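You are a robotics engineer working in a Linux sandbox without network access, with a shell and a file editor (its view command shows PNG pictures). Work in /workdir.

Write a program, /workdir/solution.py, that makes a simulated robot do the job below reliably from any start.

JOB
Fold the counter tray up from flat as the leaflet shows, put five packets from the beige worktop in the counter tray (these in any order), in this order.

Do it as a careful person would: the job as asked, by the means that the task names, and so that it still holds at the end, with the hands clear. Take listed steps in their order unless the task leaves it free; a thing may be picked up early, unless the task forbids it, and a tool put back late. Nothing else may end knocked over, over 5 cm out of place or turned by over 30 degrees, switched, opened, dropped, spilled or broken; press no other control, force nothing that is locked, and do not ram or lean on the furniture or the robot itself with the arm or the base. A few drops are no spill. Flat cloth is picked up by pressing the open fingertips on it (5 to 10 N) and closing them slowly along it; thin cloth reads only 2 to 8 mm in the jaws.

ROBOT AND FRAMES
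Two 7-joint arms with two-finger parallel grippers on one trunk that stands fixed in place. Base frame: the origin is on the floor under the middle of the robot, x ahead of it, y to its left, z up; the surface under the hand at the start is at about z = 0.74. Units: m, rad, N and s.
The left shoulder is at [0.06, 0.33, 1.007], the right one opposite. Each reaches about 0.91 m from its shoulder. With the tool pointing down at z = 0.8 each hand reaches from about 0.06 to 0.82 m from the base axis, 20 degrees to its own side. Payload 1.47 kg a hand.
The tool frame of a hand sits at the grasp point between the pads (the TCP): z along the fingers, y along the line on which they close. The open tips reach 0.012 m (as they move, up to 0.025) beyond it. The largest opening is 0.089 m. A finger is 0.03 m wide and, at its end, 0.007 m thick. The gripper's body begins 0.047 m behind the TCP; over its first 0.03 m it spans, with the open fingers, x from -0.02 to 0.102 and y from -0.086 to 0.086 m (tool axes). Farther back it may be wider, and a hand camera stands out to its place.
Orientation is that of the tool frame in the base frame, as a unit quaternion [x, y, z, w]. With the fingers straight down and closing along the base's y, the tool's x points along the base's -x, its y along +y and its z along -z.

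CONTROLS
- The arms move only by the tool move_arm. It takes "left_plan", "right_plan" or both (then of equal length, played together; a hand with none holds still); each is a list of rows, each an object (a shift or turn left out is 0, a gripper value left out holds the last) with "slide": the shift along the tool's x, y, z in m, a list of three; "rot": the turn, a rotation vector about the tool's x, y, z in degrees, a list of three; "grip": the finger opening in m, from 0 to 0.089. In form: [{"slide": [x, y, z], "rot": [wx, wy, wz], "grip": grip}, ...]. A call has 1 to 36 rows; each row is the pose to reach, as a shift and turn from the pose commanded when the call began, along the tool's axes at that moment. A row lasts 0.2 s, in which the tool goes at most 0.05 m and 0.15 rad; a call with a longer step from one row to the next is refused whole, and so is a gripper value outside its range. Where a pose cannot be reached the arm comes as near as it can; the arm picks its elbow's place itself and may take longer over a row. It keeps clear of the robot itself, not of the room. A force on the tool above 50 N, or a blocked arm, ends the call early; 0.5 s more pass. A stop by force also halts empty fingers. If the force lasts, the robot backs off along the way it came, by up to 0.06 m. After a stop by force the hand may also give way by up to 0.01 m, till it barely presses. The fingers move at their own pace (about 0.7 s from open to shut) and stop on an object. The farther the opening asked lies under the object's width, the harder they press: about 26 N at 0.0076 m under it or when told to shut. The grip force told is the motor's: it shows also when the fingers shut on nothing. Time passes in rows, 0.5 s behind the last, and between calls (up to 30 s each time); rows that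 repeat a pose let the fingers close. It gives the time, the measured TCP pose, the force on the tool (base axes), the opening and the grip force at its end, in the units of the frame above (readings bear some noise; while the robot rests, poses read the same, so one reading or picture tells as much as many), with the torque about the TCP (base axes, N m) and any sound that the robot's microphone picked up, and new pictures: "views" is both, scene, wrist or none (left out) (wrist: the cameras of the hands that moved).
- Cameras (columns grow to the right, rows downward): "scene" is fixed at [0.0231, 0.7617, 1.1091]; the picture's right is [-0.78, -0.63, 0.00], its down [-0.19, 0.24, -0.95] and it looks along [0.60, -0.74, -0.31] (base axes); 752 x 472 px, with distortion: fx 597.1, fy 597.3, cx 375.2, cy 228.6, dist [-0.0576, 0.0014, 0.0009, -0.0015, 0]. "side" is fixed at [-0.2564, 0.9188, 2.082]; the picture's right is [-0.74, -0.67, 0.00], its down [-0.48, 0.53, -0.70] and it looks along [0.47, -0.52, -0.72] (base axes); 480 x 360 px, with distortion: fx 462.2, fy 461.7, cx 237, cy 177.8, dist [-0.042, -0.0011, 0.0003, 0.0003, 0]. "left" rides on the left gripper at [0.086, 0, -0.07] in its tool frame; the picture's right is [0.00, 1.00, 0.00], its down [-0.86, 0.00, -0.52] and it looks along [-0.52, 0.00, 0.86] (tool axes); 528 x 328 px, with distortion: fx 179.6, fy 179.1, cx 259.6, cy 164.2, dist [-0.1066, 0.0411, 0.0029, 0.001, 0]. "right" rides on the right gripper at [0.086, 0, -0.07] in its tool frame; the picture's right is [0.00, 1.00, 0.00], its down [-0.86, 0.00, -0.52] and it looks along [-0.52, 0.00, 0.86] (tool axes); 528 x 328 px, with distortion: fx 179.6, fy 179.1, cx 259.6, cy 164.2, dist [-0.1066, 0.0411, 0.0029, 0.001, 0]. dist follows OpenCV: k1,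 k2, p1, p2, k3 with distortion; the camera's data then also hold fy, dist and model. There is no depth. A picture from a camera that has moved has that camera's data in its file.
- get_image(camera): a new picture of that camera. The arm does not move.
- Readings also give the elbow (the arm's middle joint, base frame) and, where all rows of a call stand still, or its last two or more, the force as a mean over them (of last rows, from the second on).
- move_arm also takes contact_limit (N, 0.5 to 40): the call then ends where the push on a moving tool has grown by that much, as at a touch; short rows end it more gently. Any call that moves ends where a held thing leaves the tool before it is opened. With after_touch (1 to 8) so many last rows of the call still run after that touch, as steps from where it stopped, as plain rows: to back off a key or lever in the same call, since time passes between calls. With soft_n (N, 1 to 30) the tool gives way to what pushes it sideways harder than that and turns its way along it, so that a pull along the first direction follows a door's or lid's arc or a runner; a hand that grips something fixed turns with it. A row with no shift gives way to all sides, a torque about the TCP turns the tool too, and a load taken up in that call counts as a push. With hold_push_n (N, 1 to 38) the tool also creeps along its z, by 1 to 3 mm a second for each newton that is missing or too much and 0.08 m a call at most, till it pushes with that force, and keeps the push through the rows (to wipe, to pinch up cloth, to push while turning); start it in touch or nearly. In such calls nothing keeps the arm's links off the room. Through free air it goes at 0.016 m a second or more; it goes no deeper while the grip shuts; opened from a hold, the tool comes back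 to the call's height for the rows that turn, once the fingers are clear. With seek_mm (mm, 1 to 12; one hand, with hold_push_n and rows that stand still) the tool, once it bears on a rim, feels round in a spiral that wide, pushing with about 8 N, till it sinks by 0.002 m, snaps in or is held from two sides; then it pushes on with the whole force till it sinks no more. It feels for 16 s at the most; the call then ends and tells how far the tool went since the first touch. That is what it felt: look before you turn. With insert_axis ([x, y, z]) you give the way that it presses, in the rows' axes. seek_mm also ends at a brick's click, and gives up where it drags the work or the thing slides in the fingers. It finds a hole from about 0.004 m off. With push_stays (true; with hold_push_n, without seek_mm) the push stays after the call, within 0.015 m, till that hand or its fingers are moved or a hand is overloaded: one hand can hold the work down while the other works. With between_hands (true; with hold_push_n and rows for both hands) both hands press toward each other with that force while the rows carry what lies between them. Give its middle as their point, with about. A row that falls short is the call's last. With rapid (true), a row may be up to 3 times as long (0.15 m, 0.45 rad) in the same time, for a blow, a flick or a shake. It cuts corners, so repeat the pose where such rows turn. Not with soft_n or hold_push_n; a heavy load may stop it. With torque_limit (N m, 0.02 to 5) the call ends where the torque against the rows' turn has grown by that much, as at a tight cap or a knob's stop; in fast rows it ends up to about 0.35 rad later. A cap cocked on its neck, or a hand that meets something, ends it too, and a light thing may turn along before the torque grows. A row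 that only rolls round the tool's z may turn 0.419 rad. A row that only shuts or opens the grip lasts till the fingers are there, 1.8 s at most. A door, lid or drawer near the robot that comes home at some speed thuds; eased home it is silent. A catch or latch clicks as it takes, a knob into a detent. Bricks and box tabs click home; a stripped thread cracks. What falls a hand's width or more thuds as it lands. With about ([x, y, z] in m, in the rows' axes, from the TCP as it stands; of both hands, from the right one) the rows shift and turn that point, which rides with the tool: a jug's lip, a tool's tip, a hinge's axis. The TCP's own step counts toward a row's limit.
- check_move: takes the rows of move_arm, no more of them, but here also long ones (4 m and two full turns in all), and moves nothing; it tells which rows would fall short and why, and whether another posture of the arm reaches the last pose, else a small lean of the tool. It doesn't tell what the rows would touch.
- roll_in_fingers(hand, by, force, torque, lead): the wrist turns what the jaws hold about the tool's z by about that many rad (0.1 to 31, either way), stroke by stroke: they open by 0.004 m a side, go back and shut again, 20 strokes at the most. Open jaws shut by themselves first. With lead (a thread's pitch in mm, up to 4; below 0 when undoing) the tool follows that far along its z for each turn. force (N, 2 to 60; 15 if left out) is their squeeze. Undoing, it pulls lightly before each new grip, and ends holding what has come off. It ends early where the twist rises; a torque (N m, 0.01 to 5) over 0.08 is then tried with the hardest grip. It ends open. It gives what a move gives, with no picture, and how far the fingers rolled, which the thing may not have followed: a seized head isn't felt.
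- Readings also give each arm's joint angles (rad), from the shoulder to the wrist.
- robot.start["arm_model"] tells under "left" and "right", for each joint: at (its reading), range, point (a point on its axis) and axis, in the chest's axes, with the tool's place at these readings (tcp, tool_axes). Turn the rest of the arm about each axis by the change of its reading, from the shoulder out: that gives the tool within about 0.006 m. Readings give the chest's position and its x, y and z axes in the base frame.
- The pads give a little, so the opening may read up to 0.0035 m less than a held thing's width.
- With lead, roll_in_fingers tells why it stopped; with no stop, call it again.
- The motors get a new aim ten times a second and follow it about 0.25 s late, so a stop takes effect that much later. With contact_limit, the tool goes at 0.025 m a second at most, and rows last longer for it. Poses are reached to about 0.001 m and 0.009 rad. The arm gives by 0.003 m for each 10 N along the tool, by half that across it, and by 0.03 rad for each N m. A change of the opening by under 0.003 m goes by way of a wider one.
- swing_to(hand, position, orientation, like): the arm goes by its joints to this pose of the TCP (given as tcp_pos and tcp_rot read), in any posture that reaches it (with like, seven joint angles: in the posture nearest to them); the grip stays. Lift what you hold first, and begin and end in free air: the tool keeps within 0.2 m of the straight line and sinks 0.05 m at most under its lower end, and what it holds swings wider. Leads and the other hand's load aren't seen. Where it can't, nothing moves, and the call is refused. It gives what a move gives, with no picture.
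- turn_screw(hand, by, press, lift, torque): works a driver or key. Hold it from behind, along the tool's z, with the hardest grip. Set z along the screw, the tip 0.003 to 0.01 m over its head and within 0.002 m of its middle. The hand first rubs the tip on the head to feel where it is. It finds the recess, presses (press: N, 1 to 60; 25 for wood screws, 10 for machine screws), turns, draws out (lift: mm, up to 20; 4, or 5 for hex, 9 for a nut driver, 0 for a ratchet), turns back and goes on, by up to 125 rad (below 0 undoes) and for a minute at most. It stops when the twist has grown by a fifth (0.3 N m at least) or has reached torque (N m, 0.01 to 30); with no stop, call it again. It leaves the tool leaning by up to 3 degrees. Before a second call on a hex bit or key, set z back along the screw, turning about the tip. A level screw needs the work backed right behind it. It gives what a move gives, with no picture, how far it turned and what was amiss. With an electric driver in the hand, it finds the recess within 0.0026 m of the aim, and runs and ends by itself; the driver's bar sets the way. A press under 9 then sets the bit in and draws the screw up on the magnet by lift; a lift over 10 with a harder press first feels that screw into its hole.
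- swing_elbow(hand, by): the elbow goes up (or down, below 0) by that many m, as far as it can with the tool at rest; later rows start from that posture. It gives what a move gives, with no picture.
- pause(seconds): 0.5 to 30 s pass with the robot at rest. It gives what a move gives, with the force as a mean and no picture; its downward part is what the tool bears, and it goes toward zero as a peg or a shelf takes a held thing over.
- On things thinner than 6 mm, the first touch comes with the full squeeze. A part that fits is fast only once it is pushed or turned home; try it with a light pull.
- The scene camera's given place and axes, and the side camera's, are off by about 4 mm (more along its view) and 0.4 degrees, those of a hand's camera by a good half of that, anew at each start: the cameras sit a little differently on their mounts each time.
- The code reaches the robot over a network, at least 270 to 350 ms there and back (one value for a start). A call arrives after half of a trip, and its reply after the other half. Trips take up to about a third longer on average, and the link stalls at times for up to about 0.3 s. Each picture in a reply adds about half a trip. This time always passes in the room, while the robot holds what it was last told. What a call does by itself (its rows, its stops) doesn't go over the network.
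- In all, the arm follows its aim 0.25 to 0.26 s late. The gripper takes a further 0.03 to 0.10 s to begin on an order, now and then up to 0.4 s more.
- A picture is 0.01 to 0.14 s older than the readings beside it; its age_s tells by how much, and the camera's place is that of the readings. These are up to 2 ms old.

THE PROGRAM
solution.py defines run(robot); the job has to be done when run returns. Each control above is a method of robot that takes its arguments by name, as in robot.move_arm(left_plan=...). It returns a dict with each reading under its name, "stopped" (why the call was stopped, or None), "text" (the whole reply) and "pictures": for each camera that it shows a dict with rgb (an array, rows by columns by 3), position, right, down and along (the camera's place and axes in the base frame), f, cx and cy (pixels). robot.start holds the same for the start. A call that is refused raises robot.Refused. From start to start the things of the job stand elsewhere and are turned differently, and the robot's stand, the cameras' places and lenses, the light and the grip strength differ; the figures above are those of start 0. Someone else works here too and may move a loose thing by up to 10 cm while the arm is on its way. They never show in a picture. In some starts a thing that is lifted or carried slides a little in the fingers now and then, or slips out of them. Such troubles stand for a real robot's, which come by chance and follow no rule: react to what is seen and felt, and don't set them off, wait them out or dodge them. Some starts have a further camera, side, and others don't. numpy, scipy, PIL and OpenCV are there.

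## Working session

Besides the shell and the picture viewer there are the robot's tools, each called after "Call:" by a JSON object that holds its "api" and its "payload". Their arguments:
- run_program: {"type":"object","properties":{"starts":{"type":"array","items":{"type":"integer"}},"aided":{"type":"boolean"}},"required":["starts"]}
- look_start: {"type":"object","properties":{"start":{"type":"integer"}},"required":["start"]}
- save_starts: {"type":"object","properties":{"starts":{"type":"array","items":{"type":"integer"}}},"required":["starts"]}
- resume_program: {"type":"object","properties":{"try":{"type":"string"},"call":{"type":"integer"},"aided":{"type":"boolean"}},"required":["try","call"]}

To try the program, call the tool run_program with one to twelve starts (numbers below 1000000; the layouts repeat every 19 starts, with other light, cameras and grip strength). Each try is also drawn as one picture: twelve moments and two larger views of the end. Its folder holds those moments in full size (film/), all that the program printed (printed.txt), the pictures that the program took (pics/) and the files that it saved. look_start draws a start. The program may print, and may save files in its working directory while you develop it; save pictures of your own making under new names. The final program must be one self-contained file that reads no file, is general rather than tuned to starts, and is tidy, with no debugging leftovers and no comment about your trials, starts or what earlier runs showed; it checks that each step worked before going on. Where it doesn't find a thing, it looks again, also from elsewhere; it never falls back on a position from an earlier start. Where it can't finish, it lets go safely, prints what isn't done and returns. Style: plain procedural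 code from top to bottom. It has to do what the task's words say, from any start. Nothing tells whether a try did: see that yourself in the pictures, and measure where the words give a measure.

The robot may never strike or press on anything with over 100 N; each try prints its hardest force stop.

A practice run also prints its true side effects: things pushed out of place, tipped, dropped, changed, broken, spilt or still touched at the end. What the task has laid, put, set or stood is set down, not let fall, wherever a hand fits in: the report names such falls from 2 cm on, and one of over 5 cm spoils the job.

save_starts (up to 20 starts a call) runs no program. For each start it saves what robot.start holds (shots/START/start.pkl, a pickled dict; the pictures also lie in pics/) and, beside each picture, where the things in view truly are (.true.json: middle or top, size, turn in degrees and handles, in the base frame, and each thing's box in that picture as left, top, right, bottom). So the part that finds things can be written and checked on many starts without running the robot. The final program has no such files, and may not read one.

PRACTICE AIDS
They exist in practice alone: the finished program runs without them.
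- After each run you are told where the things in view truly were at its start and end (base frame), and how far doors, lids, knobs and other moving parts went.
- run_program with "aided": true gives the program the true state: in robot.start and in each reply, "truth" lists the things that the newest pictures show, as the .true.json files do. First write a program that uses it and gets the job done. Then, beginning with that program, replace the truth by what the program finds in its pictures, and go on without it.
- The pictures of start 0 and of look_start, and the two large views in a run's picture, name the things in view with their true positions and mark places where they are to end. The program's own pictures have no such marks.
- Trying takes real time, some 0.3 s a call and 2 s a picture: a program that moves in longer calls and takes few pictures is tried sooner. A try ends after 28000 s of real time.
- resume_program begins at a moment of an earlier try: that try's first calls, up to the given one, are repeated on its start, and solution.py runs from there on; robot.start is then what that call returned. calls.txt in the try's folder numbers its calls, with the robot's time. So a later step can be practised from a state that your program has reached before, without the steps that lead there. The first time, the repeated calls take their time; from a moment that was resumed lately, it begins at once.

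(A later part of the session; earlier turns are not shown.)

```bash
cd /workdir && cat dev/mk.sh && cat src/1_head.py src/2_vision.py
```

```text
# mk.sh test.py [checkpoint.pkl]
cd /workdir; cat src/*.py dev/hooks.py $1 > solution.py
if [ -n "$2" ]; then python3 -c "
import base64,sys; print('SAVED = %r' % base64.b64encode(open('$2','rb').read()))" >> solution.py; fi
python3 -c "import ast; ast.parse(open('solution.py').read())"
"""Fold the counter tray up from flat and put the five packets in it.

A place is (x, y, yaw) on the worktop. The tray's u runs along its length to the robot's left,
its v across it, away from the robot. A pose is (position, rotation matrix, finger opening).
"""
import contextlib
import re

import cv2
import numpy as np
from scipy import ndimage
from scipy.spatial.transform import Rotation

HANDS = ("left", "right")
SIDE = {"left": 1, "right": -1}
OTHER = {"left": "right", "right": "left"}
UP = np.array([0.0, 0.0, 1.0])
CORNERS = (1, 1), (1, -1), (-1, -1), (-1, 1)

# The arms: the left shoulder, the wrist's distance behind the TCP and its reach (m), each joint's give
# (rad for each N m), the stiffness along the tool (N/m) and the TCP's height over the worktop on its travels (m).
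SHOULDER, WRIST, REACH = np.array([0.06, 0.33, 1.007]), 0.247, 0.705
JOINT_GIVE = np.array([0.75, 1.75, 1.3, 0.75, 4.4, 4.4, 7.0]) / 1000
STIFFNESS, PAD_GIVE = 7000, 0.00013
CRUISE, GRIP_STEP = 0.125, 0.0032

# The tray's blank (m), measured from its middle and from crease to crease.
CARD = 0.003
HALF_LENGTH, HALF_WIDTH = 0.153, 0.0765
WALL, EAR_HINGE, EAR = 0.0525, 0.150, 0.070
FLAP = "outer", "top", "inner"
OUTER, TOP, INNER = 0.0532, 0.007, 0.0496
FLAP_EDGE = HALF_LENGTH + OUTER + TOP + INNER
PACKET_COUNT = 5
PACKET_LENGTH, PACKET_WIDTH, PACKET_HEIGHT = 0.076, 0.044, 0.040
PACKET_BOX = ((PACKET_LENGTH / 2, PACKET_WIDTH / 2),)

state = {}


class Failed(Exception):
    """A step did not work, even when it was tried again."""


# ---------------------------------------------------------------- geometry

def unit(v):
    return np.asarray(v, float) / np.linalg.norm(v)


def turn(axis, degrees):
    return Rotation.from_rotvec(unit(axis) * np.radians(degrees)).as_matrix()


def heading_2d(degrees):
    return np.array([np.cos(np.radians(degrees)), np.sin(np.radians(degrees))])


def axes(place):
    """The middle of a place on the worktop, and its u and v."""
    c, s = np.cos(place[2]), np.sin(place[2])
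    return np.array([place[0], place[1], state["table"]]), np.array([-s, c, 0.0]), np.array([c, s, 0.0])


def in_base(places, points):
    """Points given as (u, v, height) at a place, or at each of many places, in the base frame."""
    x, y, yaw = np.moveaxis(np.asarray(places)[..., None], -2, 0)
    u, v, height = np.asarray(points, float).T
    c, s = np.cos(yaw), np.sin(yaw)
    return np.stack(np.broadcast_arrays(x - s * u + c * v, y + c * u + s * v, state["table"] + height), axis=-1)


def clearance(place, points, boxes):
    """How far points lie outside boxes that are given as half sizes (u, v) round a place; below 0 inside."""
    c, u, v = axes(place)
    along, across = np.abs((points - c) @ u), np.abs((points - c) @ v)
    return np.min([np.maximum(along - a, across - b) for a, b in boxes], axis=0)


def place_grid(middle, reach, step):
    lines = [m + np.arange(-round(r / s), round(r / s) + 1) * s for m, r, s in zip(middle, reach, step)]
    return np.stack(np.meshgrid(*lines, indexing="ij"), axis=-1).reshape(-1, 3)


def flap_line(outer, top, inner):
    """The creases and the edge of an end flap as (u, height), with its creases at these angles."""
    steps = [[HALF_LENGTH, CARD / 2], OUTER * heading_2d(outer), TOP * heading_2d(outer + top),
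             INNER * heading_2d(outer + top + inner)]
    return np.cumsum(steps, axis=0)


def wall_points(side, angle, points):
    """Points (u, up the wall, off its inner face) of the long wall on that side of v, as (u, v, height)."""
    c, s = heading_2d(angle)
    u, up, off = np.asarray(points, float).T
    return np.column_stack([u, side * (HALF_WIDTH + up * c - off * s), CARD / 2 + up * s + off * c])


def ear_points(side, end, wall, angle, points):
    """Points (from the ear's crease, up the wall) of an ear, as (u, v, height)."""
    c, s = heading_2d(angle)
    return wall_points(side, wall, [(end * (EAR_HINGE + r * c), up, r * s) for r, up in points])


def tray_panels(folds):
    """The tray's panels as lists of corners (u, v, height)."""
    panels = [np.array([(a * HALF_LENGTH, b * HALF_WIDTH, CARD / 2) for a, b in CORNERS])]
    ear = [(0, 0.003), (EAR - 0.005, 0.004), (EAR, 0.010), (EAR, 0.032), (0.046, 0.0475), (0, 0.0495)]
    for side in (1, -1):
        wall = folds["wall", side]
        panels.append(wall_points(side, wall, [(EAR_HINGE, 0, 0), (EAR_HINGE, WALL, 0), (-EAR_HINGE, WALL, 0), (-EAR_HINGE, 0, 0)]))
        panels += [ear_points(side, end, wall, folds["ear", side, end], ear) for end in (1, -1)]
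    for end in (1, -1):
        line = flap_line(*[folds[crease, end] for crease in FLAP])
        for i, (near, far) in enumerate(((HALF_WIDTH, HALF_WIDTH), (0.072, 0.072), (0.072, 0.070))):
            corners = ((i, near), (i + 1, far), (i + 1, -far), (i, -near))
            panels.append(np.array([(end * line[k, 0], v, line[k, 1]) for k, v in corners]))
    return panels


def packet_hull():
    """Points (u, v, height) on a packet that lies along u: a round body with a flat seal at each end."""
    ring = [heading_2d(a) for a in range(0, 360, 30)]
    ring = [np.sign(d) * np.abs(d) ** 0.75 for d in ring]
    body = [(end * 0.021, d[0] * PACKET_WIDTH / 2, (1 + d[1]) * PACKET_HEIGHT / 2) for end in (1, -1) for d in ring]
    seals = [(end * PACKET_LENGTH / 2, side * PACKET_WIDTH / 2, PACKET_HEIGHT / 2) for end in (1, -1) for side in (1, -1)]
    return np.array(body + seals)


# ---------------------------------------------------------------- seeing

def camera_of(view, mount=None):
    """The place and axes of a picture's camera, with the error of its mount taken out."""
    mount = state["mount"][view["name"]] if mount is None else mount
    return view["position"] + mount[:3] @ view["axes"], Rotation.from_rotvec(mount[3:]).as_matrix() @ view["axes"]


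def project(view, points, mount=None):
    position, camera_axes = camera_of(view, mount)
    p = (np.asarray(points) - position) @ camera_axes.T
    return p[..., :2] / np.maximum(p[..., 2:], 0.005) * view["focus"] + view["centre"]


def sample(image, pixels):
    """Values of an image at these pixels; 0 outside it."""
    flat = np.clip(pixels, -10, 2000).astype(np.float32).reshape(-1, pixels.shape[-2], 2)
    parts = [cv2.remap(image, flat[i:i + 30000], None, cv2.INTER_LINEAR) for i in range(0, len(flat), 30000)]
    return np.concatenate(parts).reshape(pixels.shape[:-1])


def worktop_grid(step, x=(0.2, 1.0), y=(-0.75, 0.75)):
    X, Y = np.meshgrid(np.arange(x[0], x[1], step), np.arange(y[0], y[1], step), indexing="ij")
    return np.stack([X, Y, np.full_like(X, state["table"])], axis=-1)


def make_view(name, picture):
    """A picture without its distortion, and how much each pixel is bare worktop, coloured or yellow."""
    focus = np.array([picture["f"], picture.get("fy", picture["f"])])
    centre = np.array([picture["cx"], picture["cy"]])
    K = np.array([[focus[0], 0, centre[0]], [0, focus[1], centre[1]], [0, 0, 1]])
    rgb = cv2.undistort(np.ascontiguousarray(picture["rgb"]), K, np.array(picture.get("dist", np.zeros(5)), float))
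    rgb = cv2.GaussianBlur(rgb.astype(np.float32), (0, 0), 0.6)
    if name in HANDS:
        rgb[int(centre[1] + 0.62 * focus[1]):] = 0
    view = dict(name=name, focus=focus, centre=centre, position=np.array(picture["position"], float),
                axes=np.array([picture["right"], picture["down"], picture["along"]], float), bright=rgb[..., 1])
    logs = np.log(rgb + 4)
    a, b = logs[..., 0] - logs[..., 1], logs[..., 1] - logs[..., 2]
    if name not in state["beige"]:
        pixels = project(view, worktop_grid(0.01, (0.42, 0.75), (-0.45, 0.45)))
        A, B, G = (sample(m, pixels) for m in (a, b, rgb[..., 1]))
        pale = (G > 70) & (np.abs(A - 0.1) < 0.15) & (np.abs(B - 0.22) < 0.17)
        if pale.sum() > 100:
            state["beige"][name] = np.median(A[pale]), np.median(B[pale])
    a0, b0 = state["beige"].get(name, (0.1, 0.2))
    a, b, lit = a - a0, b - b0, rgb[..., 0] > 35
    view["wrapper"] = np.maximum(np.clip((0.65 - a) / 0.2, 0, 1), (a > 0.97) & (rgb[..., 0] > 0.5 * np.percentile(rgb[..., 0], 90))).astype(np.float32)
    view["colour"] = (np.clip(np.maximum(a / 0.78, b / 1.25), 0, 1) * lit).astype(np.float32)
    view["yellow"] = (np.clip(np.maximum(b / 0.9, (a - 0.95) / 0.3 * (b > 0.05)), 0, 1) * lit).astype(np.float32)
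    view["ground"] = ((np.abs(a - 0.03) < 0.13) & (b > -0.085) & (b < 0.25) & (rgb[..., 1] > 45)).astype(np.float32)
    return view


def outlines(view, parts):
    """For each convex part, its points and the order of those that bound it in the picture."""
    eye = camera_of(view)[0]
    found = []
    for points in parts:
        if len(points) < 10:
            normal = unit(np.cross(points[1] - points[0], points[2] - points[1]))
            shift = normal * np.sign(normal @ (eye - points[0])) * CARD / 2
        else:
            shift = np.zeros(3)
        pixels = np.clip(project(view, points + shift), -5000, 5000)
        found.append((shift, pixels, cv2.convexHull(pixels.astype(np.float32), returnPoints=False).ravel()))
    return found


def silhouette(view, parts):
    mask = np.zeros(view["ground"].shape, np.uint8)
    for _, pixels, order in outlines(view, parts):
        cv2.fillConvexPoly(mask, np.round(pixels[order] * 8).astype(np.int32), 1, shift=3)
    return mask.astype(np.float32)


def edge_matches(view, parts, reach, hidden):
    """Points on the silhouette of the parts, each with the nearest place where colour meets bare worktop."""
    rows, first = [], 0
    for points, (shift, pixels, order) in zip(parts, outlines(view, parts)):
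        for i, j in zip(order, np.roll(order, -1)):
            along = pixels[j] - pixels[i]
            count = int(min(np.linalg.norm(along) / 3, 100))
            if count:
                normal = unit([along[1], -along[0]])
                rows += [(first + i, first + j, (k + 0.5) / count, *normal, *shift) for k in range(count)]
        first += len(points)
    rows = np.array(rows).reshape(-1, 8)
    ends, share, normal, shift = rows[:, :2].astype(int), rows[:, 2:3], rows[:, 3:5], rows[:, 5:]
    points = np.vstack(parts)
    at = project(view, points[ends[:, 0]] * (1 - share) + points[ends[:, 1]] * share + shift)
    if not len(at):
        return None
    offsets = np.arange(-reach, reach + 0.1, 0.5)
    line = at[:, None] + normal[:, None] * offsets[:, None]
    colour = sample(view["colour"], line)
    edge = (colour[:, :-1] >= 0.36) & (colour[:, 1:] < 0.36)
    edge &= sample(view["ground"], line + 3 * normal[:, None])[:, :-1] > 0.5
    edge &= sample(view["colour"], line - 2 * normal[:, None])[:, :-1] > 0.5
    k = np.argmin(np.where(edge, np.abs(offsets[:-1]), 99), axis=1)
    n = np.arange(len(k))
    offset = offsets[k] + 0.5 * (colour[n, k] - 0.36) / np.maximum(colour[n, k] - colour[n, k + 1], 1e-3)
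    mask, (near, outside, inside) = silhouette(view, parts), (at + np.multiply.outer((2.5, 5, -5), normal))[:, None]
    seen = sample(np.maximum(mask, hidden), near)[0] < 0.3
    keep = seen & edge.any(axis=1)
    wrong = np.maximum(sample(view["colour"] * (1 - mask) * (1 - hidden), outside), sample(view["ground"] * mask, inside))[0] > 0.5
    return dict(ends=ends[keep], share=share[keep], normal=normal[keep], shift=shift[keep],
                goal=(at + normal * offset[:, None])[keep], wrong=(seen & wrong & ~keep).sum())


def fit_outline(views, shape, guess, spread, others=(), reaches=(8, 5, 3, 3), mounts=False):
    """Refine the numbers of a shape, and on request the cameras' mounts, till its outline lies on the pictures' edges.

    Gives the numbers, their standard errors and the share of the outline in plain sight that lies on an edge.
    """
    names = sorted({view["name"] for view in views}) if mounts else []
    size = len(guess)
    prior = np.concatenate([guess] + [np.zeros(6) for _ in names])
    spread = np.concatenate([spread] + [[0.0025] * 3 + [0.004] * 3 for _ in names])
    values = np.concatenate([guess] + [state["mount"][name] for name in names])
    hidden = [cv2.dilate(silhouette(view, others), np.ones((5, 5))) for view in views]
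    for reach in reaches:
        matches = [(view, edge_matches(view, shape(values[:size]), reach, mask)) for view, mask in zip(views, hidden)]
        matches = [(view, m) for view, m in matches if m is not None]
        if sum(len(m["goal"]) for _, m in matches) < 8:
            return values[:size], spread[:size], 0.0

        def misfit(x):
            points = np.vstack(shape(x[:size]))
            errors = []
            for view, m in matches:
                mount = x[size + 6 * names.index(view["name"]):][:6] if mounts else None
                p = points[m["ends"][:, 0]] * (1 - m["share"]) + points[m["ends"][:, 1]] * m["share"] + m["shift"]
                errors.append(((project(view, p, mount) - m["goal"]) * m["normal"]).sum(axis=1))
            return np.concatenate(errors)

        error = misfit(values)
        slope = np.column_stack([(misfit(values + 1e-3 * d) - error) / 1e-3 for d in np.diag(spread)])
        step = np.zeros(len(values))
        for _ in range(5):
            weight = 0.25 / (1 + ((error + slope @ step) / (reach / 4)) ** 2)
            normal = slope.T @ (slope * weight[:, None]) + np.eye(len(values))
            step = -np.linalg.solve(normal, slope.T @ (weight * error) + (values - prior) / spread)
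        values = values + step * spread
        for i, name in enumerate(names):
            state["mount"][name] = values[size + 6 * i:size + 6 * i + 6]
    share = len(error) / (len(error) + sum(m["wrong"] for _, m in matches))
    return values[:size], (np.sqrt(np.diag(np.linalg.inv(normal))) * spread)[:size], share


def score_places(views, maps, places, inside, around):
    """How well each place shows colour at the points inside and bare worktop at the points around."""
    points = np.vstack([inside, around])
    signs = np.r_[np.full(len(inside), 1 / len(inside)), np.full(len(around), -1 / len(around))]
    scores = np.zeros(len(places))
    for i in range(0, len(places), 4000):
        world = in_base(places[i:i + 4000], points)
        for view, image in zip(views, maps):
            scores[i:i + 4000] += sample(image, project(view, world)) @ signs
    return scores / len(views)


def tray_parts(place, folds):
    return [in_base(place, panel) for panel in tray_panels(folds)]


def packet_parts(places):
    return [in_base(place, packet_hull()) for place in places]


def search_tray(views, middle, reach):
    """The best place for the tray, as it is folded now, within that reach of a middle."""
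    panels = tray_panels(state["folds"])
    inside = np.vstack([0.85 * p + 0.15 * p.mean(axis=0) for p in panels] + [0.5 * panels[0]])
    plan = np.zeros((80, 140), np.uint8)
    for panel in panels:
        cv2.fillConvexPoly(plan, np.round(panel[:, :2] / 0.005 + (70, 40)).astype(np.int32), 1)
    rim = cv2.findContours(cv2.dilate(plan, np.ones((9, 9))), cv2.RETR_EXTERNAL, cv2.CHAIN_APPROX_NONE)[0][0][::6, 0]
    around = np.column_stack([(rim - (70, 40)) * 0.005, np.zeros(len(rim))])
    maps = [cv2.GaussianBlur(view["colour"] * (1 - view["yellow"]) - view["ground"], (0, 0), 2) for view in views]
    for step in ((0.02, 0.02, 0.1), (0.005, 0.005, 0.025)):
        places = place_grid(middle, reach, step)
        middle, reach = places[np.argmax(score_places(views, maps, places, inside, around))], step
    return middle


def scan_folds(views, place, free):
    """Try all angles for the creases named in free, and keep those whose silhouette fits plainly better."""
    folds, maps = state["folds"], [view["colour"] * (1 - view["yellow"]) - view["ground"] for view in views]

    def score(change):
        parts = tray_parts(place, {**folds, **change})
        seen = sum((silhouette(view, parts) * image).sum() for view, image in zip(views, maps))
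        return seen - 3 * sum(abs(angle - folds[name]) for name, angle in change.items())

    for name in free:
        if name[0] in ("wall", "ear"):
            changes = [{name: angle} for angle in range(-20 * (name[0] == "ear"), 111, 5)]
        else:
            changes = [{("outer", name[1]): outer, ("top", name[1]): curl, ("inner", name[1]): curl}
                       for outer in range(0, 91, 10) for curl in range(0, 91, 10) if name[0] == "outer"]
        folds.update(max([{}] + changes, key=score))


def fit_tray(views, place, free=(), mounts=False):
    """The tray's place and the angles of the creases named in free; None if the pictures don't bear them out."""
    def shape(x):
        return tray_parts(x[:3], {**state["folds"], **dict(zip(free, x[3:]))})

    guess = np.r_[place, [state["folds"][name] for name in free]]
    spread = np.r_[0.02, 0.02, 0.1, [15.0] * len(free)]
    held = [position + 1.2 * (packet_hull() - UP * PACKET_HEIGHT / 4) @ rotation.T for position, rotation, _ in map(measured, state["taken"])]
    x, error, share = fit_outline(views, shape, guess, spread, packet_parts(state["packets"]) + held, (12, 8, 5, 3, 3), mounts)
    if share < 0.85 or max(error[:2]) > 0.003 or error[2] > 0.012:
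        return None
    return x[:3], dict(zip(free, x[3:]))


def search_packets(views, spots, most, screens=()):
    """Places of the packets at these spots, the plainest first. Screens are parts that may hide them."""
    inside = np.array([(u, v, 0.02) for u in (-0.03, -0.015, 0, 0.015, 0.03) for v in (-0.015, 0, 0.015)] + [(0, 0, 0.035)])
    around = np.array([(u, v, 0.02) for u in (-0.03, 0, 0.03) for v in (-0.032, 0.032)] + [(u, v, 0.02) for u in (-0.048, 0.048) for v in (-0.012, 0.012)])
    maps, yellow = [], []
    for view in views:
        free = 1 - cv2.dilate(silhouette(view, screens), np.ones((3, 3)))
        maps.append(cv2.GaussianBlur((np.maximum(view["yellow"], 0.5 * view["colour"]) - view["ground"]) * free, (0, 0), 1))
        yellow.append(sample(cv2.GaussianBlur(view["yellow"], (0, 0), 3) * (maps[-1] > 0), project(view, in_base(spots, [(0, 0, 0.02)])))[:, 0])
    places = (spots[np.max(yellow, axis=0) > 0.15, None] + np.arange(-6, 6)[:, None] * (0, 0, np.pi / 12)).reshape(-1, 3)
    scores = np.array([score_places([view], [image], places, inside, around) for view, image in zip(views, maps)])
    scores = scores.max(axis=0) + np.minimum(scores.min(axis=0), 0) + 0.3 * scores.mean(axis=0)
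    found = []
    while len(found) < most and len(places) and scores.max() > 1.0:
        found.append(places[np.argmax(scores)])
        _, u, v = axes(found[-1])
        offset = places[:, :2] - found[-1][:2]
        scores[(offset @ u[:2] / 0.062) ** 2 + (offset @ v[:2] / 0.038) ** 2 < 1] = 0
    for i, place in enumerate(found):
        others = list(screens) + packet_parts(found[:i] + found[i + 1:])
        found[i] = fit_outline(views, lambda x: packet_parts([x]), place, (0.01, 0.01, 0.3), others, (5, 4, 3))[0]
    return found


def find_packets(views, middle, reach, most):
    """Places of the packets on the worktop within that reach of a middle."""
    spots = place_grid((*middle, 0), (*reach, 0), (0.008, 0.008, 1))
    return search_packets(views, spots, most, tray_parts(state["tray"], state["folds"]))


def find_inside(views):
    """Places of the packets in the tray, where its red floor is the ground that they stand out from."""
    rim = in_base(state["tray"], [(a * (HALF_LENGTH - 0.008), b * (HALF_WIDTH - 0.004), WALL) for a, b in CORNERS])
    inner = []
    for view in views:
        opening = silhouette(view, [rim]) * (view["bright"] > 0)
        wrapper = cv2.morphologyEx(view["wrapper"] * opening, cv2.MORPH_CLOSE, np.ones((5, 5)))
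        inner.append({**view, "position": view["position"] - UP * CARD, "colour": wrapper, "yellow": wrapper, "ground": opening - wrapper})
    spots = place_grid((0, 0, 0), (HALF_LENGTH - 0.02, HALF_WIDTH - 0.015, 0), (0.006, 0.006, 1))
    return search_packets(inner, in_base(state["tray"], spots) * (1, 1, 0), PACKET_COUNT)
```

```bash
cd /workdir && cat src/3_motion.py src/4_survey.py
```

```text
# ---------------------------------------------------------------- moving

def measured(hand):
    reply = state["reply"]
    rotation = Rotation.from_quat(reply[hand + "_tcp_rot"]).as_matrix()
    return np.array(reply[hand + "_tcp_pos"]), rotation, reply[hand + "_finger_gap"]


def force_on(hand):
    return np.array(state["reply"][hand + "_contact_force"])


def tip_length(opening):
    """How far the fingertips reach beyond the TCP."""
    return np.sqrt(0.0549 ** 2 - (opening / 2 - 0.0093) ** 2) - 0.0297


def pointing_down(camera):
    """The tool with its fingers straight down and its camera on that side."""
    x = unit([camera[0], camera[1], 0])
    return np.column_stack([x, np.cross(-UP, x), -UP])


def leaning(way, degrees):
    """The turn that tips the wrist that way."""
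    return turn(np.cross(UP, way), degrees)


def tips_at(point, rotation, opening=0.0):
    """The pose with that point midway between the fingertips."""
    return point - rotation[:, 2] * tip_length(opening), rotation, opening


def pad_at(point, rotation, opening, way):
    """The pose in which the pad of the finger that is farther that way ends at the point."""
    return tips_at(point - rotation[:, 1] * np.sign(rotation[:, 1] @ way) * opening / 2, rotation, opening)


def raised(pose, height):
    return pose[0] + UP * height, pose[1], pose[2]


def opened(pose, opening):
    return pose[0], pose[1], opening


def stretch(hand, pose):
    """How far the wrist is from the shoulder."""
    return np.linalg.norm(pose[0] - WRIST * pose[1][:, 2] - SHOULDER * (1, SIDE[hand], 1), axis=-1)


def within_reach(hand, pose):
    """The pose, drawn toward the shoulder as far as the arm needs."""
    home = unit((SHOULDER * (1, SIDE[hand], 1) - pose[0]) * (1, 1, 0))
    return pose[0] + home * 1.1 * max(stretch(hand, pose) - REACH + 0.02, 0), pose[1], pose[2]


def jacobian(hand):
    model = state["robot"].start["arm_model"][hand]
    rotation, shift, points, joint_axes = np.eye(3), np.zeros(3), [], []
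    for point, axis, at, now in zip(model["point"], model["axis"], model["at"], state["reply"][hand + "_joint angles"]):
        points.append(rotation @ point + shift)
        joint_axes.append(unit(rotation @ axis))
        joint = Rotation.from_rotvec(joint_axes[-1] * (now - at)).as_matrix()
        rotation, shift = joint @ rotation, joint @ (shift - points[-1]) + points[-1]
    return np.vstack([np.cross(joint_axes, rotation @ model["tcp"] + shift - points).T, np.transpose(joint_axes)])


def braced(hand, pose, force, at=None, torque=np.zeros(3)):
    """The pose to ask for so that the yielding arm stands at pose while the force acts on it at that point."""
    J = jacobian(hand)
    torque = torque if at is None else np.cross(at - pose[0], force)
    give = J @ (JOINT_GIVE * (J.T @ np.r_[force, torque]))
    return pose[0] - give[:3], Rotation.from_rotvec(-give[3:]).as_matrix() @ pose[1], pose[2]


def angle_between(a, b):
    return Rotation.from_matrix(a[1].T @ b[1]).magnitude()


def between(a, b, share):
    rotation = Rotation.from_rotvec(Rotation.from_matrix(a[1].T @ b[1]).as_rotvec() * share).as_matrix()
    return a[0] + share * (b[0] - a[0]), a[1] @ rotation, a[2] + share * (b[2] - a[2])


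def short_rows(goals, step):
    """The way from the hands' aims through the goals, cut into rows that the arms accept."""
    rows = []
    for a, b in zip([state["aim"]] + goals, goals):
        count = max(max(np.linalg.norm(b[hand][0] - a[hand][0]) / step, angle_between(a[hand], b[hand]) / 0.14) for hand in b)
        count = max(int(np.ceil(count - 1e-6)), 1)
        rows += [{hand: between(a[hand], b[hand], (i + 1) / count) for hand in b} for i in range(count)]
    return rows


def plan_for(hand, rows):
    """The rows as move_arm takes them. The opening goes in steps that the fingers take without a detour."""
    position, rotation, opening = state["aim"][hand]
    plan, final = [], rows[-1][hand][2]
    for goal in (row[hand] for row in rows):
        plan.append({"slide": (rotation.T @ (goal[0] - position)).tolist(),
                     "rot": Rotation.from_matrix(rotation.T @ goal[1]).as_rotvec(degrees=True).tolist()})
        grip = final if abs(final - goal[2]) < GRIP_STEP else goal[2]
        if abs(grip - opening) > (GRIP_STEP if len(plan) < len(rows) else 1e-6):
            plan[-1]["grip"] = opening = float(np.clip(grip, 0, 0.089))
    return plan


def take_reply(reply):
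    state["reply"] = reply
    state["clicks"] += str(reply.get("heard")).count("click")


def move(ways, step=0.04, **options):
    """Take each hand through its list of poses, both in step. False if a touch or the loss of a load broke in."""
    count = max(len(way) for way in ways.values())
    rows = [{hand: way[min(i, len(way) - 1)] for hand, way in ways.items()} for i in range(count)]
    kept, short = True, False
    while rows:
        rows = short_rows(rows, step)
        done = min(len(rows), 36)
        plans = {hand + "_plan": plan_for(hand, rows[:done]) for hand in ways}
        try:
            take_reply(state["robot"].move_arm(views="none", **plans, **options))
        except state["robot"].Refused as refusal:
            raise Failed(f"a move was refused ({refusal})")
        stopped, hindered = state["reply"]["stopped"], "out of reach" in state["reply"]["text"]
        if stopped:
            done = int((re.findall(r"row (\d+)", stopped) + [done])[0])
        misses = []
        for hand in ways:
            asked = rows[done - 1][hand]
            felt = braced(hand, measured(hand), force_on(hand), torque=state["reply"][hand + "_torque"])
            misses.append(max(np.linalg.norm(felt[0] - asked[0]), angle_between(felt, asked) / 10))
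            load = max(np.linalg.norm(force_on(hand)) - 2.5, 0)
            astray = misses[-1] > 0.003 + 0.0004 * load and (hindered or not load)
            state["aim"][hand] = opened(felt, asked[2]) if stopped or astray or "hold_push_n" in options else asked
        if stopped and "as much as was asked" in stopped:
            return False
        if stopped and "left the tool" not in stopped:
            raise Failed(stopped)
        again, short = short, done == len(rows) and max(misses) > 0.01 and hindered
        if short and again:
            state["margin"] += 0.01
            raise Failed("a pose was out of reach")
        kept = kept and not stopped
        rows = rows[done:] or (rows[-1:] if stopped or short else [])
    return kept


def wait(seconds):
    for _ in range(int(np.ceil(seconds / 30))):
        take_reply(state["robot"].pause(seconds=min(seconds, 30)))


def heading_of(hand, rotation):
    """Where the camera stands: 0 is away from the robot, 90 toward the other hand. The wrist turns from -140 to 220."""
    return (140 - SIDE[hand] * np.degrees(np.arctan2(rotation[1, 0], rotation[0, 0]))) % 360 - 140


def wound_heading(hand):
    """The hand's heading now, with the whole turns that its last joint tells of."""
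    heading = heading_of(hand, measured(hand)[1])
    return heading - 360 * round((heading + np.degrees(state["reply"][hand + "_joint angles"][6])) / 360)


def travel(goals, height=CRUISE):
    """Take the hands up, over everything on the worktop and down to their goals."""
    ways = {}
    for hand, goal in goals.items():
        now = opened(measured(hand), state["aim"][hand][2])
        a, b = (raised(pose, max(state["table"] + height - pose[0][2], 0)) for pose in (now, goal))
        if np.linalg.norm((goal[0] - now[0])[:2]) < 0.02 and angle_between(now, goal) < 0.2:
            a = b = now
        spin = SIDE[hand] * (wound_heading(hand) - heading_of(hand, goal[1]))
        rest = Rotation.from_matrix(goal[1] @ (turn(UP, spin) @ now[1]).T).as_rotvec()
        shares = np.linspace(0, 1, 4) if a is not now or abs(spin) > 90 else []
        ways[hand] = [now] * 2 * int(np.linalg.norm(force_on(hand)) > 4)
        ways[hand] += [(a[0] + t * (b[0] - a[0]), Rotation.from_rotvec(rest * t).as_matrix() @ turn(UP, spin * t) @ now[1],
                        now[2] + t * (goal[2] - now[2])) for t in shares] + [goal]
    kept = move(ways)
    if any(np.linalg.norm(state["aim"][hand][0] - goal[0]) > 1e-6 for hand, goal in goals.items()):
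        kept = move({hand: [goal] for hand, goal in goals.items()}) and kept
    return kept


def lower(goals):
    """Take the hands down slowly to goals where they should meet nothing."""
    if not move({hand: [goal] for hand, goal in goals.items()}, 0.01, contact_limit=6):
        raise Failed("something was in the hand's way")


def feel_down(poses):
    """Lower the hands to poses in which they should just touch. Gives how much higher each one does."""
    heights, found = dict.fromkeys(poses, 0.003), {}
    while len(found) < len(poses):
        move({hand: [raised(pose, found.get(hand, heights[hand]))] for hand, pose in poses.items()}, 0.01)
        for hand in set(poses) - set(found):
            if force_on(hand)[2] > 2.5:
                found[hand] = heights[hand] + force_on(hand)[2] / STIFFNESS
            elif heights[hand] < -0.008:
                raise Failed("the fingers felt nothing under them")
            heights[hand] -= 0.0015
    return found

# ---------------------------------------------------------------- finding the things

MAP_STEP = 0.005
WORKTOP = (0.58, 0), (0.34, 0.68)
STANDS = (0, 0.23, 0.2), (0.08, 0.34, 0.2), (0.06, 0.2, 0.28)
# Boxes round the tray's middle as half sizes (u, v): what the flat blank covers, and what the folding hands need.
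BLANK = (FLAP_EDGE + 0.004, HALF_WIDTH), (EAR_HINGE + EAR, HALF_WIDTH + WALL)
FLANKS = ((0.305, 0.02),)
WORKSPACE = (0.325, 0.028), (0.275, 0.085), (0.24, 0.155), (0.05, 0.2)


def look(hands=HANDS):
    return [make_view(hand, state["robot"].get_image(camera=hand)["pictures"][hand]) for hand in hands]


def look_around(ahead, apart, height):
    """Pictures of the worktop to all sides, from two points that are that far ahead of the tray and to its sides."""
    x, y = np.clip(state["tray"][0] - 0.03, 0.42, 0.52) + ahead, np.clip(state["tray"][1], -0.1, 0.1)
    views = []
    for camera in (150, 75, 0, -90):
        travel({hand: (np.array([x, y + side * apart, state["table"] + height]), pointing_down(heading_2d(-side * camera)), PAD_OPENING)
                for hand, side in SIDE.items()})
        views += look()
    return views


def map_worktop(views):
    """Note how far each spot of the worktop is from its edge, and from what stands at its back."""
    grid = worktop_grid(MAP_STEP)
    bare = np.max([sample(view["ground"], project(view, grid)) for view in views], axis=0) > 0.5
    labels = ndimage.label(ndimage.binary_opening(bare, iterations=2))[0]
    covered = clearance(state["tray"], grid, BLANK) < 0.01
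    bare = np.isin(labels, labels[ndimage.binary_dilation(covered, iterations=2)]) & (labels > 0)
    top = np.zeros(bare.shape, np.uint8)
    cv2.fillConvexPoly(top, cv2.convexHull(np.argwhere(bare)[:, ::-1].astype(np.int32)), 1)
    for packet in state["packets"]:
        covered |= clearance(packet, grid, PACKET_BOX) < 0.025
    free = ndimage.binary_fill_holes(ndimage.binary_closing(bare | covered)) & (top > 0)
    state["to_edge"] = ndimage.distance_transform_edt(top) * MAP_STEP
    state["to_back"] = ndimage.distance_transform_edt(free | (grid[..., 0] < state["tray"][0] + 0.05)) * MAP_STEP


def room(name, points):
    cells = (points[..., :2] - worktop_grid(MAP_STEP)[0, 0, :2]) / MAP_STEP
    return ndimage.map_coordinates(state[name], np.moveaxis(cells, -1, 0), order=1)


def survey():
    """Find the flat tray, the errors of the cameras' mounts, the packets and the free worktop."""
    first = [make_view(hand, state["robot"].start["pictures"][hand]) for hand in HANDS]
    state["tray"] = search_tray(first, (0.58, 0, 0), (0.2, 0.3, 1.5))
    for i, stand in enumerate(STANDS):
        views = look_around(*stand)
        state["tray"] = search_tray(views, state["tray"], (0.14 + 0.08 * i, 0.14 + 0.08 * i, 0.5 + 0.5 * i))
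        state["packets"] = find_packets(views, *WORKTOP, PACKET_COUNT)
        found = fit_tray(views, state["tray"], mounts=True)
        if found:
            state["tray"] = found[0]
            state["packets"] = find_packets(views, *WORKTOP, PACKET_COUNT)
            if len(state["packets"]) == PACKET_COUNT or stand == STANDS[-1]:
                return map_worktop(views)
    raise Failed("the flat tray was not found")


def lookout(hand, height=0.17, along=0.17, across=0.0):
    """A pose over the hand's end of the tray from which its camera sees all of it."""
    c, u, v = axes(state["tray"])
    point = c + (u * along + v * across) * SIDE[hand] + UP * height
    return within_reach(hand, (point, pointing_down(u * SIDE[hand]), PAD_OPENING))


def look_inside():
    """Find the packets in the tray from right above it."""
    c, u, v = axes(state["tray"])
    travel({hand: within_reach(hand, (c + u * side * 0.125 - v * 0.04 + UP * 0.14, pointing_down(v), PAD_OPENING))
            for hand, side in SIDE.items()})
    state["inside"] = find_inside(look())


def locate_tray(free=()):
    """Find the tray anew, with the angles of its raised walls and of the creases named in free."""
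    free = sorted({*free, *[("wall", side) for side in (1, -1) if state["folds"]["wall", side] > 5]}, reverse=True)
    believed = state["folds"]
    for i, height in enumerate((0.17, 0.22, 0.27)):
        travel({hand: lookout(hand, height, across=np.copysign(0.06, state["tray"][2]) * (-1) ** i) for hand in HANDS})
        views = look()
        state["folds"] = dict(believed)
        place = search_tray(views, state["tray"], (0.14 + 0.04 * i, 0.14 + 0.04 * i, 0.6 + 0.4 * i))
        for _ in range(2):
            place, *_ = fit_outline(views, lambda x: tray_parts(x, state["folds"]), place, (0.02, 0.02, 0.1), packet_parts(state["packets"]))
            scan_folds(views, place, free)
        found = fit_tray(views, place, free)
        if found:
            state["tray"] = found[0]
            state["folds"].update(found[1])
            return
    state["folds"] = believed
    raise Failed("the tray was not found")


def confirm_tray(hands):
    """Look once more just before a touch, and follow a small shift of the tray."""
    found = fit_tray(look(hands), state["tray"])
    if not found or np.abs((found[0] - state["tray"]) * (1, 1, 0.15)).max() > 0.015:
        raise Failed("the tray was not where it had been seen")
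    state["tray"] = found[0]


def is_locked(end):
    return state["tabs"][end] >= 2


def take_stock():
    """Find the tray, the angles of its creases and every packet anew."""
    free = [("wall", 1), ("wall", -1)]
    for end in (1, -1):
        ears = [("ear", 1, end), ("ear", -1, end)]
        if not is_locked(end):
            free += ears + [(crease, end) for crease in FLAP if max(state["folds"][ear] for ear in ears) > 45]
    locate_tray(free)
    if is_locked(1) and is_locked(-1):
        look_inside()
    missing = PACKET_COUNT - len(state["inside"])
    state["packets"] = []
    for stand in STANDS:
        if len(state["packets"]) < missing:
            found = find_packets(look_around(*stand), *WORKTOP, missing)
            state["packets"] += [a for a in found if all(np.linalg.norm((a - b)[:2]) > 0.03 for b in state["packets"])]
    del state["packets"][missing:]
```

```bash
cd /workdir && cat src/5_fold.py
```

```text
# ---------------------------------------------------------------- folding

PAD_OPENING, NARROW, HOLD = 0.056, 0.03, 13
# The angles of an end flap's creases when it is pried up, sprung open after the roll, and locked.
PRIED, SPRUNG, LOCKED = (0.0, 0.0, 12.0), (55.0, 55.0, 55.0), (90.0, 90.0, 90.0)
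# A pry, stage by stage: the panel's angle, the hand's added lean (degrees) and the squeeze (N).
WALL_PRY = ((0, -2, 22), (4, -5, 27), (8, -9, 31), (14, -14, 34), (22, -20, 37), (28, -20, 37), (35, -16, 33), (42, -10, 27), (48, -4, 22))
END_PRY = ((0, 0, 14), (5, -2, 16), (10, -4, 17), (15, -4, 17), (25, -4, 15), (35, -4, 13), (45, -4, 11))
# The bend of a long wall: its angle, the pad's overlap (m), the lean, the opening and the push on the pad (out, up).
BEND = np.array([(15, 0.011, 0, PAD_OPENING, 26, 4), (30, 0.012, -5, PAD_OPENING, 22, 4), (45, 0.014, -10, PAD_OPENING, 16, 5),
                 (65, 0.016, -10, PAD_OPENING, 12, 5), (100, 0.014, -10, NARROW, 11, 6), (130, 0.011, 14, NARROW, 10, 8),
                 (148, 0.011, 14, NARROW, 7, 11)])
# The roll of an end flap: the outer wall's angle, the inner wall's angle to it and the hand's lean (degrees).
ROLL = ((0, 14, 12), (2, 24, 20), (10, 28, 22), (20, 30, 25), (30, 33, 25), (40, 36, 25), (50, 39, 25),
        (60, 43, 25), (70, 48, 25), (80, 54, 25), (88, 60, 26), (90, 70, 27))
# The tuck after it: the inner pad's gap to the end wall and its height, the outer pad's gap (m) and the lean (degrees).
# The pad bears close to the creases, so that the top one bends all the way. The pinch then goes along the floor.
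TUCK = ((0.033, 0.071, 0.006, 25), (0, 0.065, 0.003, 38), (0, 0.048, 0.003, 38), (0.008, 0.043, 0.003, 30),
        (0.016, 0.033, 0.003, 15), (0.024, 0.0215, 0.002, 0))
PINCH = (0.024, 0.0075, 0.002), (0.018, 0.0055), (0.012, 0.0055), (0.006, 0.0055), (0, 0.0055)
# The way to the tuck for a rolled flap that has sprung open: the outer pad's place (u, height), the lean and the opening.
GATHER = ((0.235, 0.035, 25, 0.089), (0.19, 0.043, 32, 0.089), (0.156, 0.047, 38, 0.089), (0.156, 0.047, 38, 0.058))


def pad_pose(hand, out, camera, at, lean, push=(0, 0), side=0, opening=PAD_OPENING, finger=1):
    """The pose with the outer finger's pad (or the inner one's: finger -1) ending at (out, up) from the tray's middle.

    The wrist leans outward by lean and toward the camera by side; the card pushes on the pad with (out, up) newtons.
    """
    point = axes(state["tray"])[0] + out * at[0] + UP * at[1]
    rotation = leaning(out, lean) @ leaning(camera, side) @ pointing_down(camera)
    return braced(hand, pad_at(point, rotation, opening, out * finger), out * push[0] + UP * push[1], point)


def on_panel(edge, angle, lean, overlap, push=0):
    """Where a pad ends that bears on a panel with its edge at (out, up), and the force on it."""
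    along = heading_2d(max(angle, 90 - lean))
    normal = np.array([along[1], -along[0]])
    at = edge - along * overlap + normal * CARD / 2
    return (at[0], max(at[1], 0.001 + 0.007 * np.sin(np.radians(lean)))), lean, normal * push


def hold_tray(hand):
    """Press the floor down with the shut fingertips, at the hand's own end."""
    c, u, _ = axes(state["tray"])
    point = c + u * SIDE[hand] * 0.1 + UP * CARD
    pose = tips_at(point, pointing_down(u * SIDE[hand]))
    travel({hand: raised(pose, 0.075)})
    confirm_tray([OTHER[hand]])
    lower({hand: raised(pose, 0.008)})
    move({hand: [raised(pose, 0.002), pose, braced(hand, pose, UP * HOLD * 0.6, point)]}, 0.005)
    for _ in range(4):
        if abs(HOLD - force_on(hand)[2]) > 1.5:
            move({hand: [braced(hand, state["aim"][hand], UP * (HOLD - force_on(hand)[2]), point)]})
    if force_on(hand)[2] < HOLD / 2:
        raise Failed("the holding hand did not reach the tray's floor")
    confirm_tray([OTHER[hand]])


def flap_angles(hand):
    """The angles of the hand's end flap. Small ones are hard to see from above, so a low flap counts as flat."""
    angles = [state["folds"][crease, SIDE[hand]] for crease in FLAP]
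    return angles if flap_line(*angles)[:, 1].max() > 0.035 else [0, 0, 0]


def believe_flap(end, angles):
    state["folds"].update({(crease, end): angle for crease, angle in zip(FLAP, angles)})


def is_rolled(hand):
    return sum(flap_angles(hand)[1:]) > 60


def at_walls(hand):
    """The way out over the hand's long wall, the side for its camera, how far out the card ends, its lean and opening."""
    _, u, v = axes(state["tray"])
    side = 1 if hand == state["back"] else -1
    cos, sin = heading_2d(min(state["folds"]["wall", side], 90))
    fingers = (18, NARROW) if state["folds"]["wall", side] > 70 else (4.5, PAD_OPENING)
    return v * side, u * SIDE[hand], HALF_WIDTH + (WALL + 0.001) * cos * (fingers[1] > NARROW) + CARD / 2 * sin, *fingers


def at_ends(hand):
    """The same for the hand's end."""
    _, u, v = axes(state["tray"])
    edge = flap_line(*flap_angles(hand))[:, 0].max()
    sprung = is_rolled(hand) and not is_locked(SIDE[hand])
    return u * SIDE[hand], v, edge + (CARD if is_rolled(hand) else -0.0005), 4.5, 0.085 if sprung else PAD_OPENING


def flank(at, sides):
    """Set a pad down on the worktop just outside each of two opposite edges of the card, each hand leaning sideways as given.

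    Gives a function for a hand's pose with its pad that far out and up from the edge, under that push and leaning more.
    """
    heights = {hand: 0.015 * np.sin(np.radians(max(-side, 0))) for hand, side in sides.items()}

    def pose(hand, out=0, up=0, push=(0, 0), more=0, wider=0):
        way, camera, edge, lean, opening = at(hand)
        return pad_pose(hand, way, camera, (edge + out - push[0] * PAD_GIVE, up + heights[hand]), lean + more, push, sides[hand], opening + wider)

    travel({hand: pose(hand, 0.008, 0.09) for hand in HANDS})
    confirm_tray(HANDS)
    lower({hand: pose(hand, 0.008, 0.007) for hand in HANDS})
    for hand, height in feel_down({hand: pose(hand, 0.008) for hand in HANDS}).items():
        heights[hand] += height
    return pose


def pry(hand, at, side, stages):
    """Squeeze the card between two pads and raise one, so that the flat panel there bends up."""
    def play(part, step, wider=0):
        move({hand: [pose(hand, *(WALL * heading_2d(angle) - (WALL, 0)), (squeeze, 0.1 * angle if angle else 4), lean, wider) for angle, lean, squeeze in part],
              OTHER[hand]: [pose(OTHER[hand], 0, -sink, (squeeze, 10)) for _, _, squeeze in part]}, step)

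    pose = flank(at, {hand: side, OTHER[hand]: 0})
    move({either: [pose(either, 0.008, 0, (0, 3)), pose(either, 0, 0, (2, 3))] for either in HANDS}, 0.004)
    for sink in (0, 0.0015, 0.003):
        play(stages[:1], 0.004)
        if force_on(OTHER[hand])[2] > 7:
            break
    play(stages[1:] + stages[-1:] * 3, 0.04, 0.004)
    angle, lean, _ = stages[-1]
    play([(0.75 * angle, 0.6 * lean, 6), (0.5 * angle, 0.3 * lean, 0)], 0.04, 0.008)
    move({either: [pose(either, 0.005, 0.014, wider=0.012), pose(either, 0.009, 0.07, wider=0.024)] for either in HANDS})


def bend_wall(hand, side):
    """One pad stops the card at its opposite edge. The other bends a long wall well past upright, as card springs back."""
    def sweep(angles, efforts, step, gap=0.0):
        ways = {hand: [], OTHER[hand]: []}
        for angle, effort in zip(angles, efforts):
            overlap, lean, opening, *push = (np.interp(angle, BEND[:, 0], column) for column in BEND.T[1:])
            at = on_panel((HALF_WIDTH + gap, CARD / 2) + WALL * heading_2d(angle), angle, lean, overlap)[0]
            ways[hand].append(pad_pose(hand, *at_walls(hand)[:2], at, lean, effort * np.array(push), 6, opening))
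            ways[OTHER[hand]].append(pose(OTHER[hand], push=(0, 5) + min(effort, 1) * push[0] * np.array([1, 0.3])))
        move(ways, step)

    start, top = state["folds"]["wall", side], BEND[-1, 0]
    pose = flank(at_walls, dict.fromkeys(HANDS, 6))
    sweep([start], [0], 0.008, 0.008)
    angles = np.linspace(start, top, 14)
    sweep(angles, np.minimum((angles - start) / 25, 1), 0.007)
    for effort in np.linspace(1.2, 2.4, 7):
        if np.linalg.norm(force_on(hand)) < 18:
            sweep([top], [effort], 0.04)
    wait(30)
    sweep(np.linspace(top, 78, 7)[1:], (0.4, 0.2, 0, 0, 0, 0), 0.04)
    move({hand: [raised(state["aim"][hand], 0.06)] * 2,
          OTHER[hand]: [pose(OTHER[hand], 0.005, 0.014, wider=0.012), pose(OTHER[hand], 0.009, 0.07, wider=0.024)]})
    state["folds"].update({("wall", side): 90.0, ("ear", side, 1): -15.0, ("ear", side, -1): -15.0})
    locate_tray([("ear", side, 1), ("ear", side, -1)])


def fold_walls():
    """Pry each long wall off the worktop and bend it up. The far one is bent again if it has given way."""
    for side in (1, -1, 1):
        hand = state["back"] if side == 1 else OTHER[state["back"]]
        for _ in range(4):
            if state["folds"]["wall", side] < 25:
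                pry(hand, at_walls, 6, WALL_PRY)
                locate_tray([("wall", side)])
        for _ in range(2):
            if 20 < state["folds"]["wall", side] < 83:
                bend_wall(hand, side)
        if state["folds"]["wall", side] < 78:
            raise Failed("a long wall did not stay up")


def fold_ears(hand):
    """One hand holds the floor down. The other's shut fingers sweep both ears of its end in, past square."""
    hold_tray(OTHER[hand])
    c, u, v = axes(state["tray"])
    ears, start, top = [("ear", side, SIDE[hand]) for side in (1, -1)], -42, 152
    for side in (1, -1):
        end, out = u * SIDE[hand], v * side
        crease = c + end * EAR_HINGE + out * (HALF_WIDTH + 0.03 * heading_2d(state["folds"]["wall", side])[0])

        def on_ear(angle, push=0.0, gap=0.0):
            cos, sin = heading_2d(angle)
            normal = end * sin + out * cos
            point = crease + (end * cos - out * sin) * 0.04 + UP * 0.018
            point = point + normal * (0.015 * abs(sin) + 0.009 * abs(cos) + CARD / 2 + gap)
            return braced(hand, tips_at(point, pointing_down(end)), normal * push, point)

        travel({hand: raised(on_ear(start, gap=0.012), 0.06)})
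        lower({hand: on_ear(start, gap=0.012)})
        move({hand: [on_ear(angle, 2) for angle in np.linspace(start, top, 14)]})
        wait(5)
        move({hand: [on_ear(angle) for angle in np.linspace(top, 72, 6)] + [raised(on_ear(72), 0.085)]})
        state["folds"]["ear", side, SIDE[hand]] = 86.0
    locate_tray(ears)
    if min(state["folds"][ear] for ear in ears) < 45:
        raise Failed("an ear did not stay in")


def end_pose(hand, at, lean=0, push=(0, 0), **fingers):
    return pad_pose(hand, *at_ends(hand)[:2], at, lean, push, **fingers)


def roll_end(hand):
    """Raise the hand's end flap and roll it over the ears. The inner finger takes it over from the outer one."""
    def on_flap(outer, inner, lean, **fingers):
        outer, inner = max(outer, flap_angles(hand)[0]), max(inner, sum(flap_angles(hand)[1:]))
        edge = flap_line(outer, inner / 2, inner / 2)[3] - (farther * (1 - outer / 90), 0)
        return end_pose(hand, *on_panel(edge, outer + inner, lean, np.interp(outer, (2, 20), (0.017, 0.012)), 5), **fingers)

    outside, height = at_ends(hand)[2] + 0.009, max(flap_line(*flap_angles(hand))[3, 1] - 0.017, 0.002)
    travel({hand: end_pose(hand, (outside, height + 0.06), 8)})
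    lower({hand: end_pose(hand, (outside, height + 0.004), 8)})
    move({hand: [end_pose(hand, (outside, height), 8)]}, 0.004)
    for farther in np.linspace(0, 0.006, 5):
        move({hand: [on_flap(*ROLL[0])]}, 0.004)
        if force_on(hand) @ at_ends(hand)[0] > 3:
            break
    move({hand: [on_flap(*stage) for stage in ROLL[1:]]}, 0.006)
    if force_on(hand) @ unit(at_ends(hand)[0] + UP) < 1:
        raise Failed("the pad lost the end flap")
    move({hand: [on_flap(*ROLL[-1], opening=opening) for opening in np.linspace(0.05, 0, 10)]})
    move({hand: [on_flap(*ROLL[-1][:2], 15, opening=opening, finger=-1) for opening in np.linspace(0.004, 0.058, 10)]})


def astride(hand, gap, height, spare=0.0, lean=0):
    """The pose with a finger on each side of the end wall: the inner one that gap from it, the outer one that spare."""
    opening = (gap + 0.01 + spare) / np.cos(np.radians(lean))
    return end_pose(hand, (HALF_LENGTH - 0.0085 - gap, height), lean, opening=opening, finger=-1)


def pinch_end(hand):
    """Tuck the flap in and shut the fingers on the end wall. The other hand lets go, so that the tray can follow."""
    move({hand: [astride(hand, *stage) for stage in TUCK]}, 0.004)
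    move({OTHER[hand]: [raised(opened(measured(OTHER[hand]), 0), height) for height in (0.005, 0.08)]})
    poses = [astride(hand, *stage) for stage in PINCH]
    move({hand: poses + [opened(poses[-1], 0)] * 2}, 0.004)
    for _ in range(5):
        if measured(hand)[2] > 4 * CARD:
            wait(2)
    if not 2 * CARD < measured(hand)[2] <= 4 * CARD:
        raise Failed("the end wall did not close between the fingers")


def draw_end(hand):
    """Grip the end wall higher up and draw its inner half down, till the tabs click into the slots."""
    clicks, high = state["clicks"], astride(hand, 0, 0.015)
    for _ in range(3):
        move({hand: [opened(measured(hand), 0.018)] * 2 + [opened(high, 0.018)]}, 0.005)
        move({hand: [opened(high, 0.004)] * 2 + [braced(hand, opened(raised(high, -0.008), 0.004), UP * 15)] * 4}, 0.002)
        move({hand: [opened(raised(high, -0.005), 0.004)]})
        if state["clicks"] > clicks:
            break
    free = opened(state["aim"][hand], 0.03 if state["clicks"] > clicks else 0.089)
    move({hand: [free] * 2})
    move({hand: [raised(free, 0.08)]})


def press_end(hand):
    """Press on the top of the end wall with the shut fingertips, so that its tabs go home."""
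    c, u, v = axes(state["tray"])
    top = tips_at(c + u * SIDE[hand] * (HALF_LENGTH - 0.006) + UP * 0.056, pointing_down(v))
    travel({hand: raised(top, 0.03)})
    move({hand: [raised(top, 0.03)] * 3 + [raised(top, 0.008)]})
    with contextlib.suppress(Failed):
        move({hand: [top, braced(hand, top, UP * 20)]}, 0.003)
        if force_on(hand)[2] > 4:
            move({hand: [state["aim"][hand]] * 12}, hold_push_n=26)
    move({hand: [top, raised(top, 0.03)]}, 0.01)


def gather_end(hand):
    """Push a flap that has sprung open upright with the outer finger, and bring the inner one over it."""
    poses = [end_pose(hand, (out, up), lean, opening=opening) for out, up, lean, opening in GATHER]
    travel({hand: raised(poses[0], 0.08)})
    lower({hand: poses[0]})
    move({hand: poses[1:]}, 0.006)


def fold_end(hand):
    """One hand holds the floor down. The other rolls its end over and locks it: each of the two tabs has to click."""
    end, clicks = SIDE[hand], state["clicks"]
    if not any(flap_angles(hand)):
        pry(hand, at_ends, 0, END_PRY)
        believe_flap(end, PRIED)
        locate_tray()
    if not is_locked(end):
        hold_tray(OTHER[hand])
        try:
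            if is_rolled(hand):
                gather_end(hand)
            else:
                roll_end(hand)
            pinch_end(hand)
            draw_end(hand)
            press_end(hand)
        except Failed:
            move({hand: [opened(measured(hand), 0.089)] * 2})
            raise
        finally:
            state["tabs"][end] += state["clicks"] - clicks
            believe_flap(end, LOCKED if is_locked(end) else SPRUNG)
    if not is_locked(end):
        raise Failed("the tabs did not click")
    state["folds"].update({("ear", side, end): 90.0 for side in (1, -1)})
    pressed, u, _ = axes(state["tray"])
    locate_tray()
    if abs((axes(state["tray"])[0] - pressed) @ u) > 0.004:
        press_end(hand)
        locate_tray()
```

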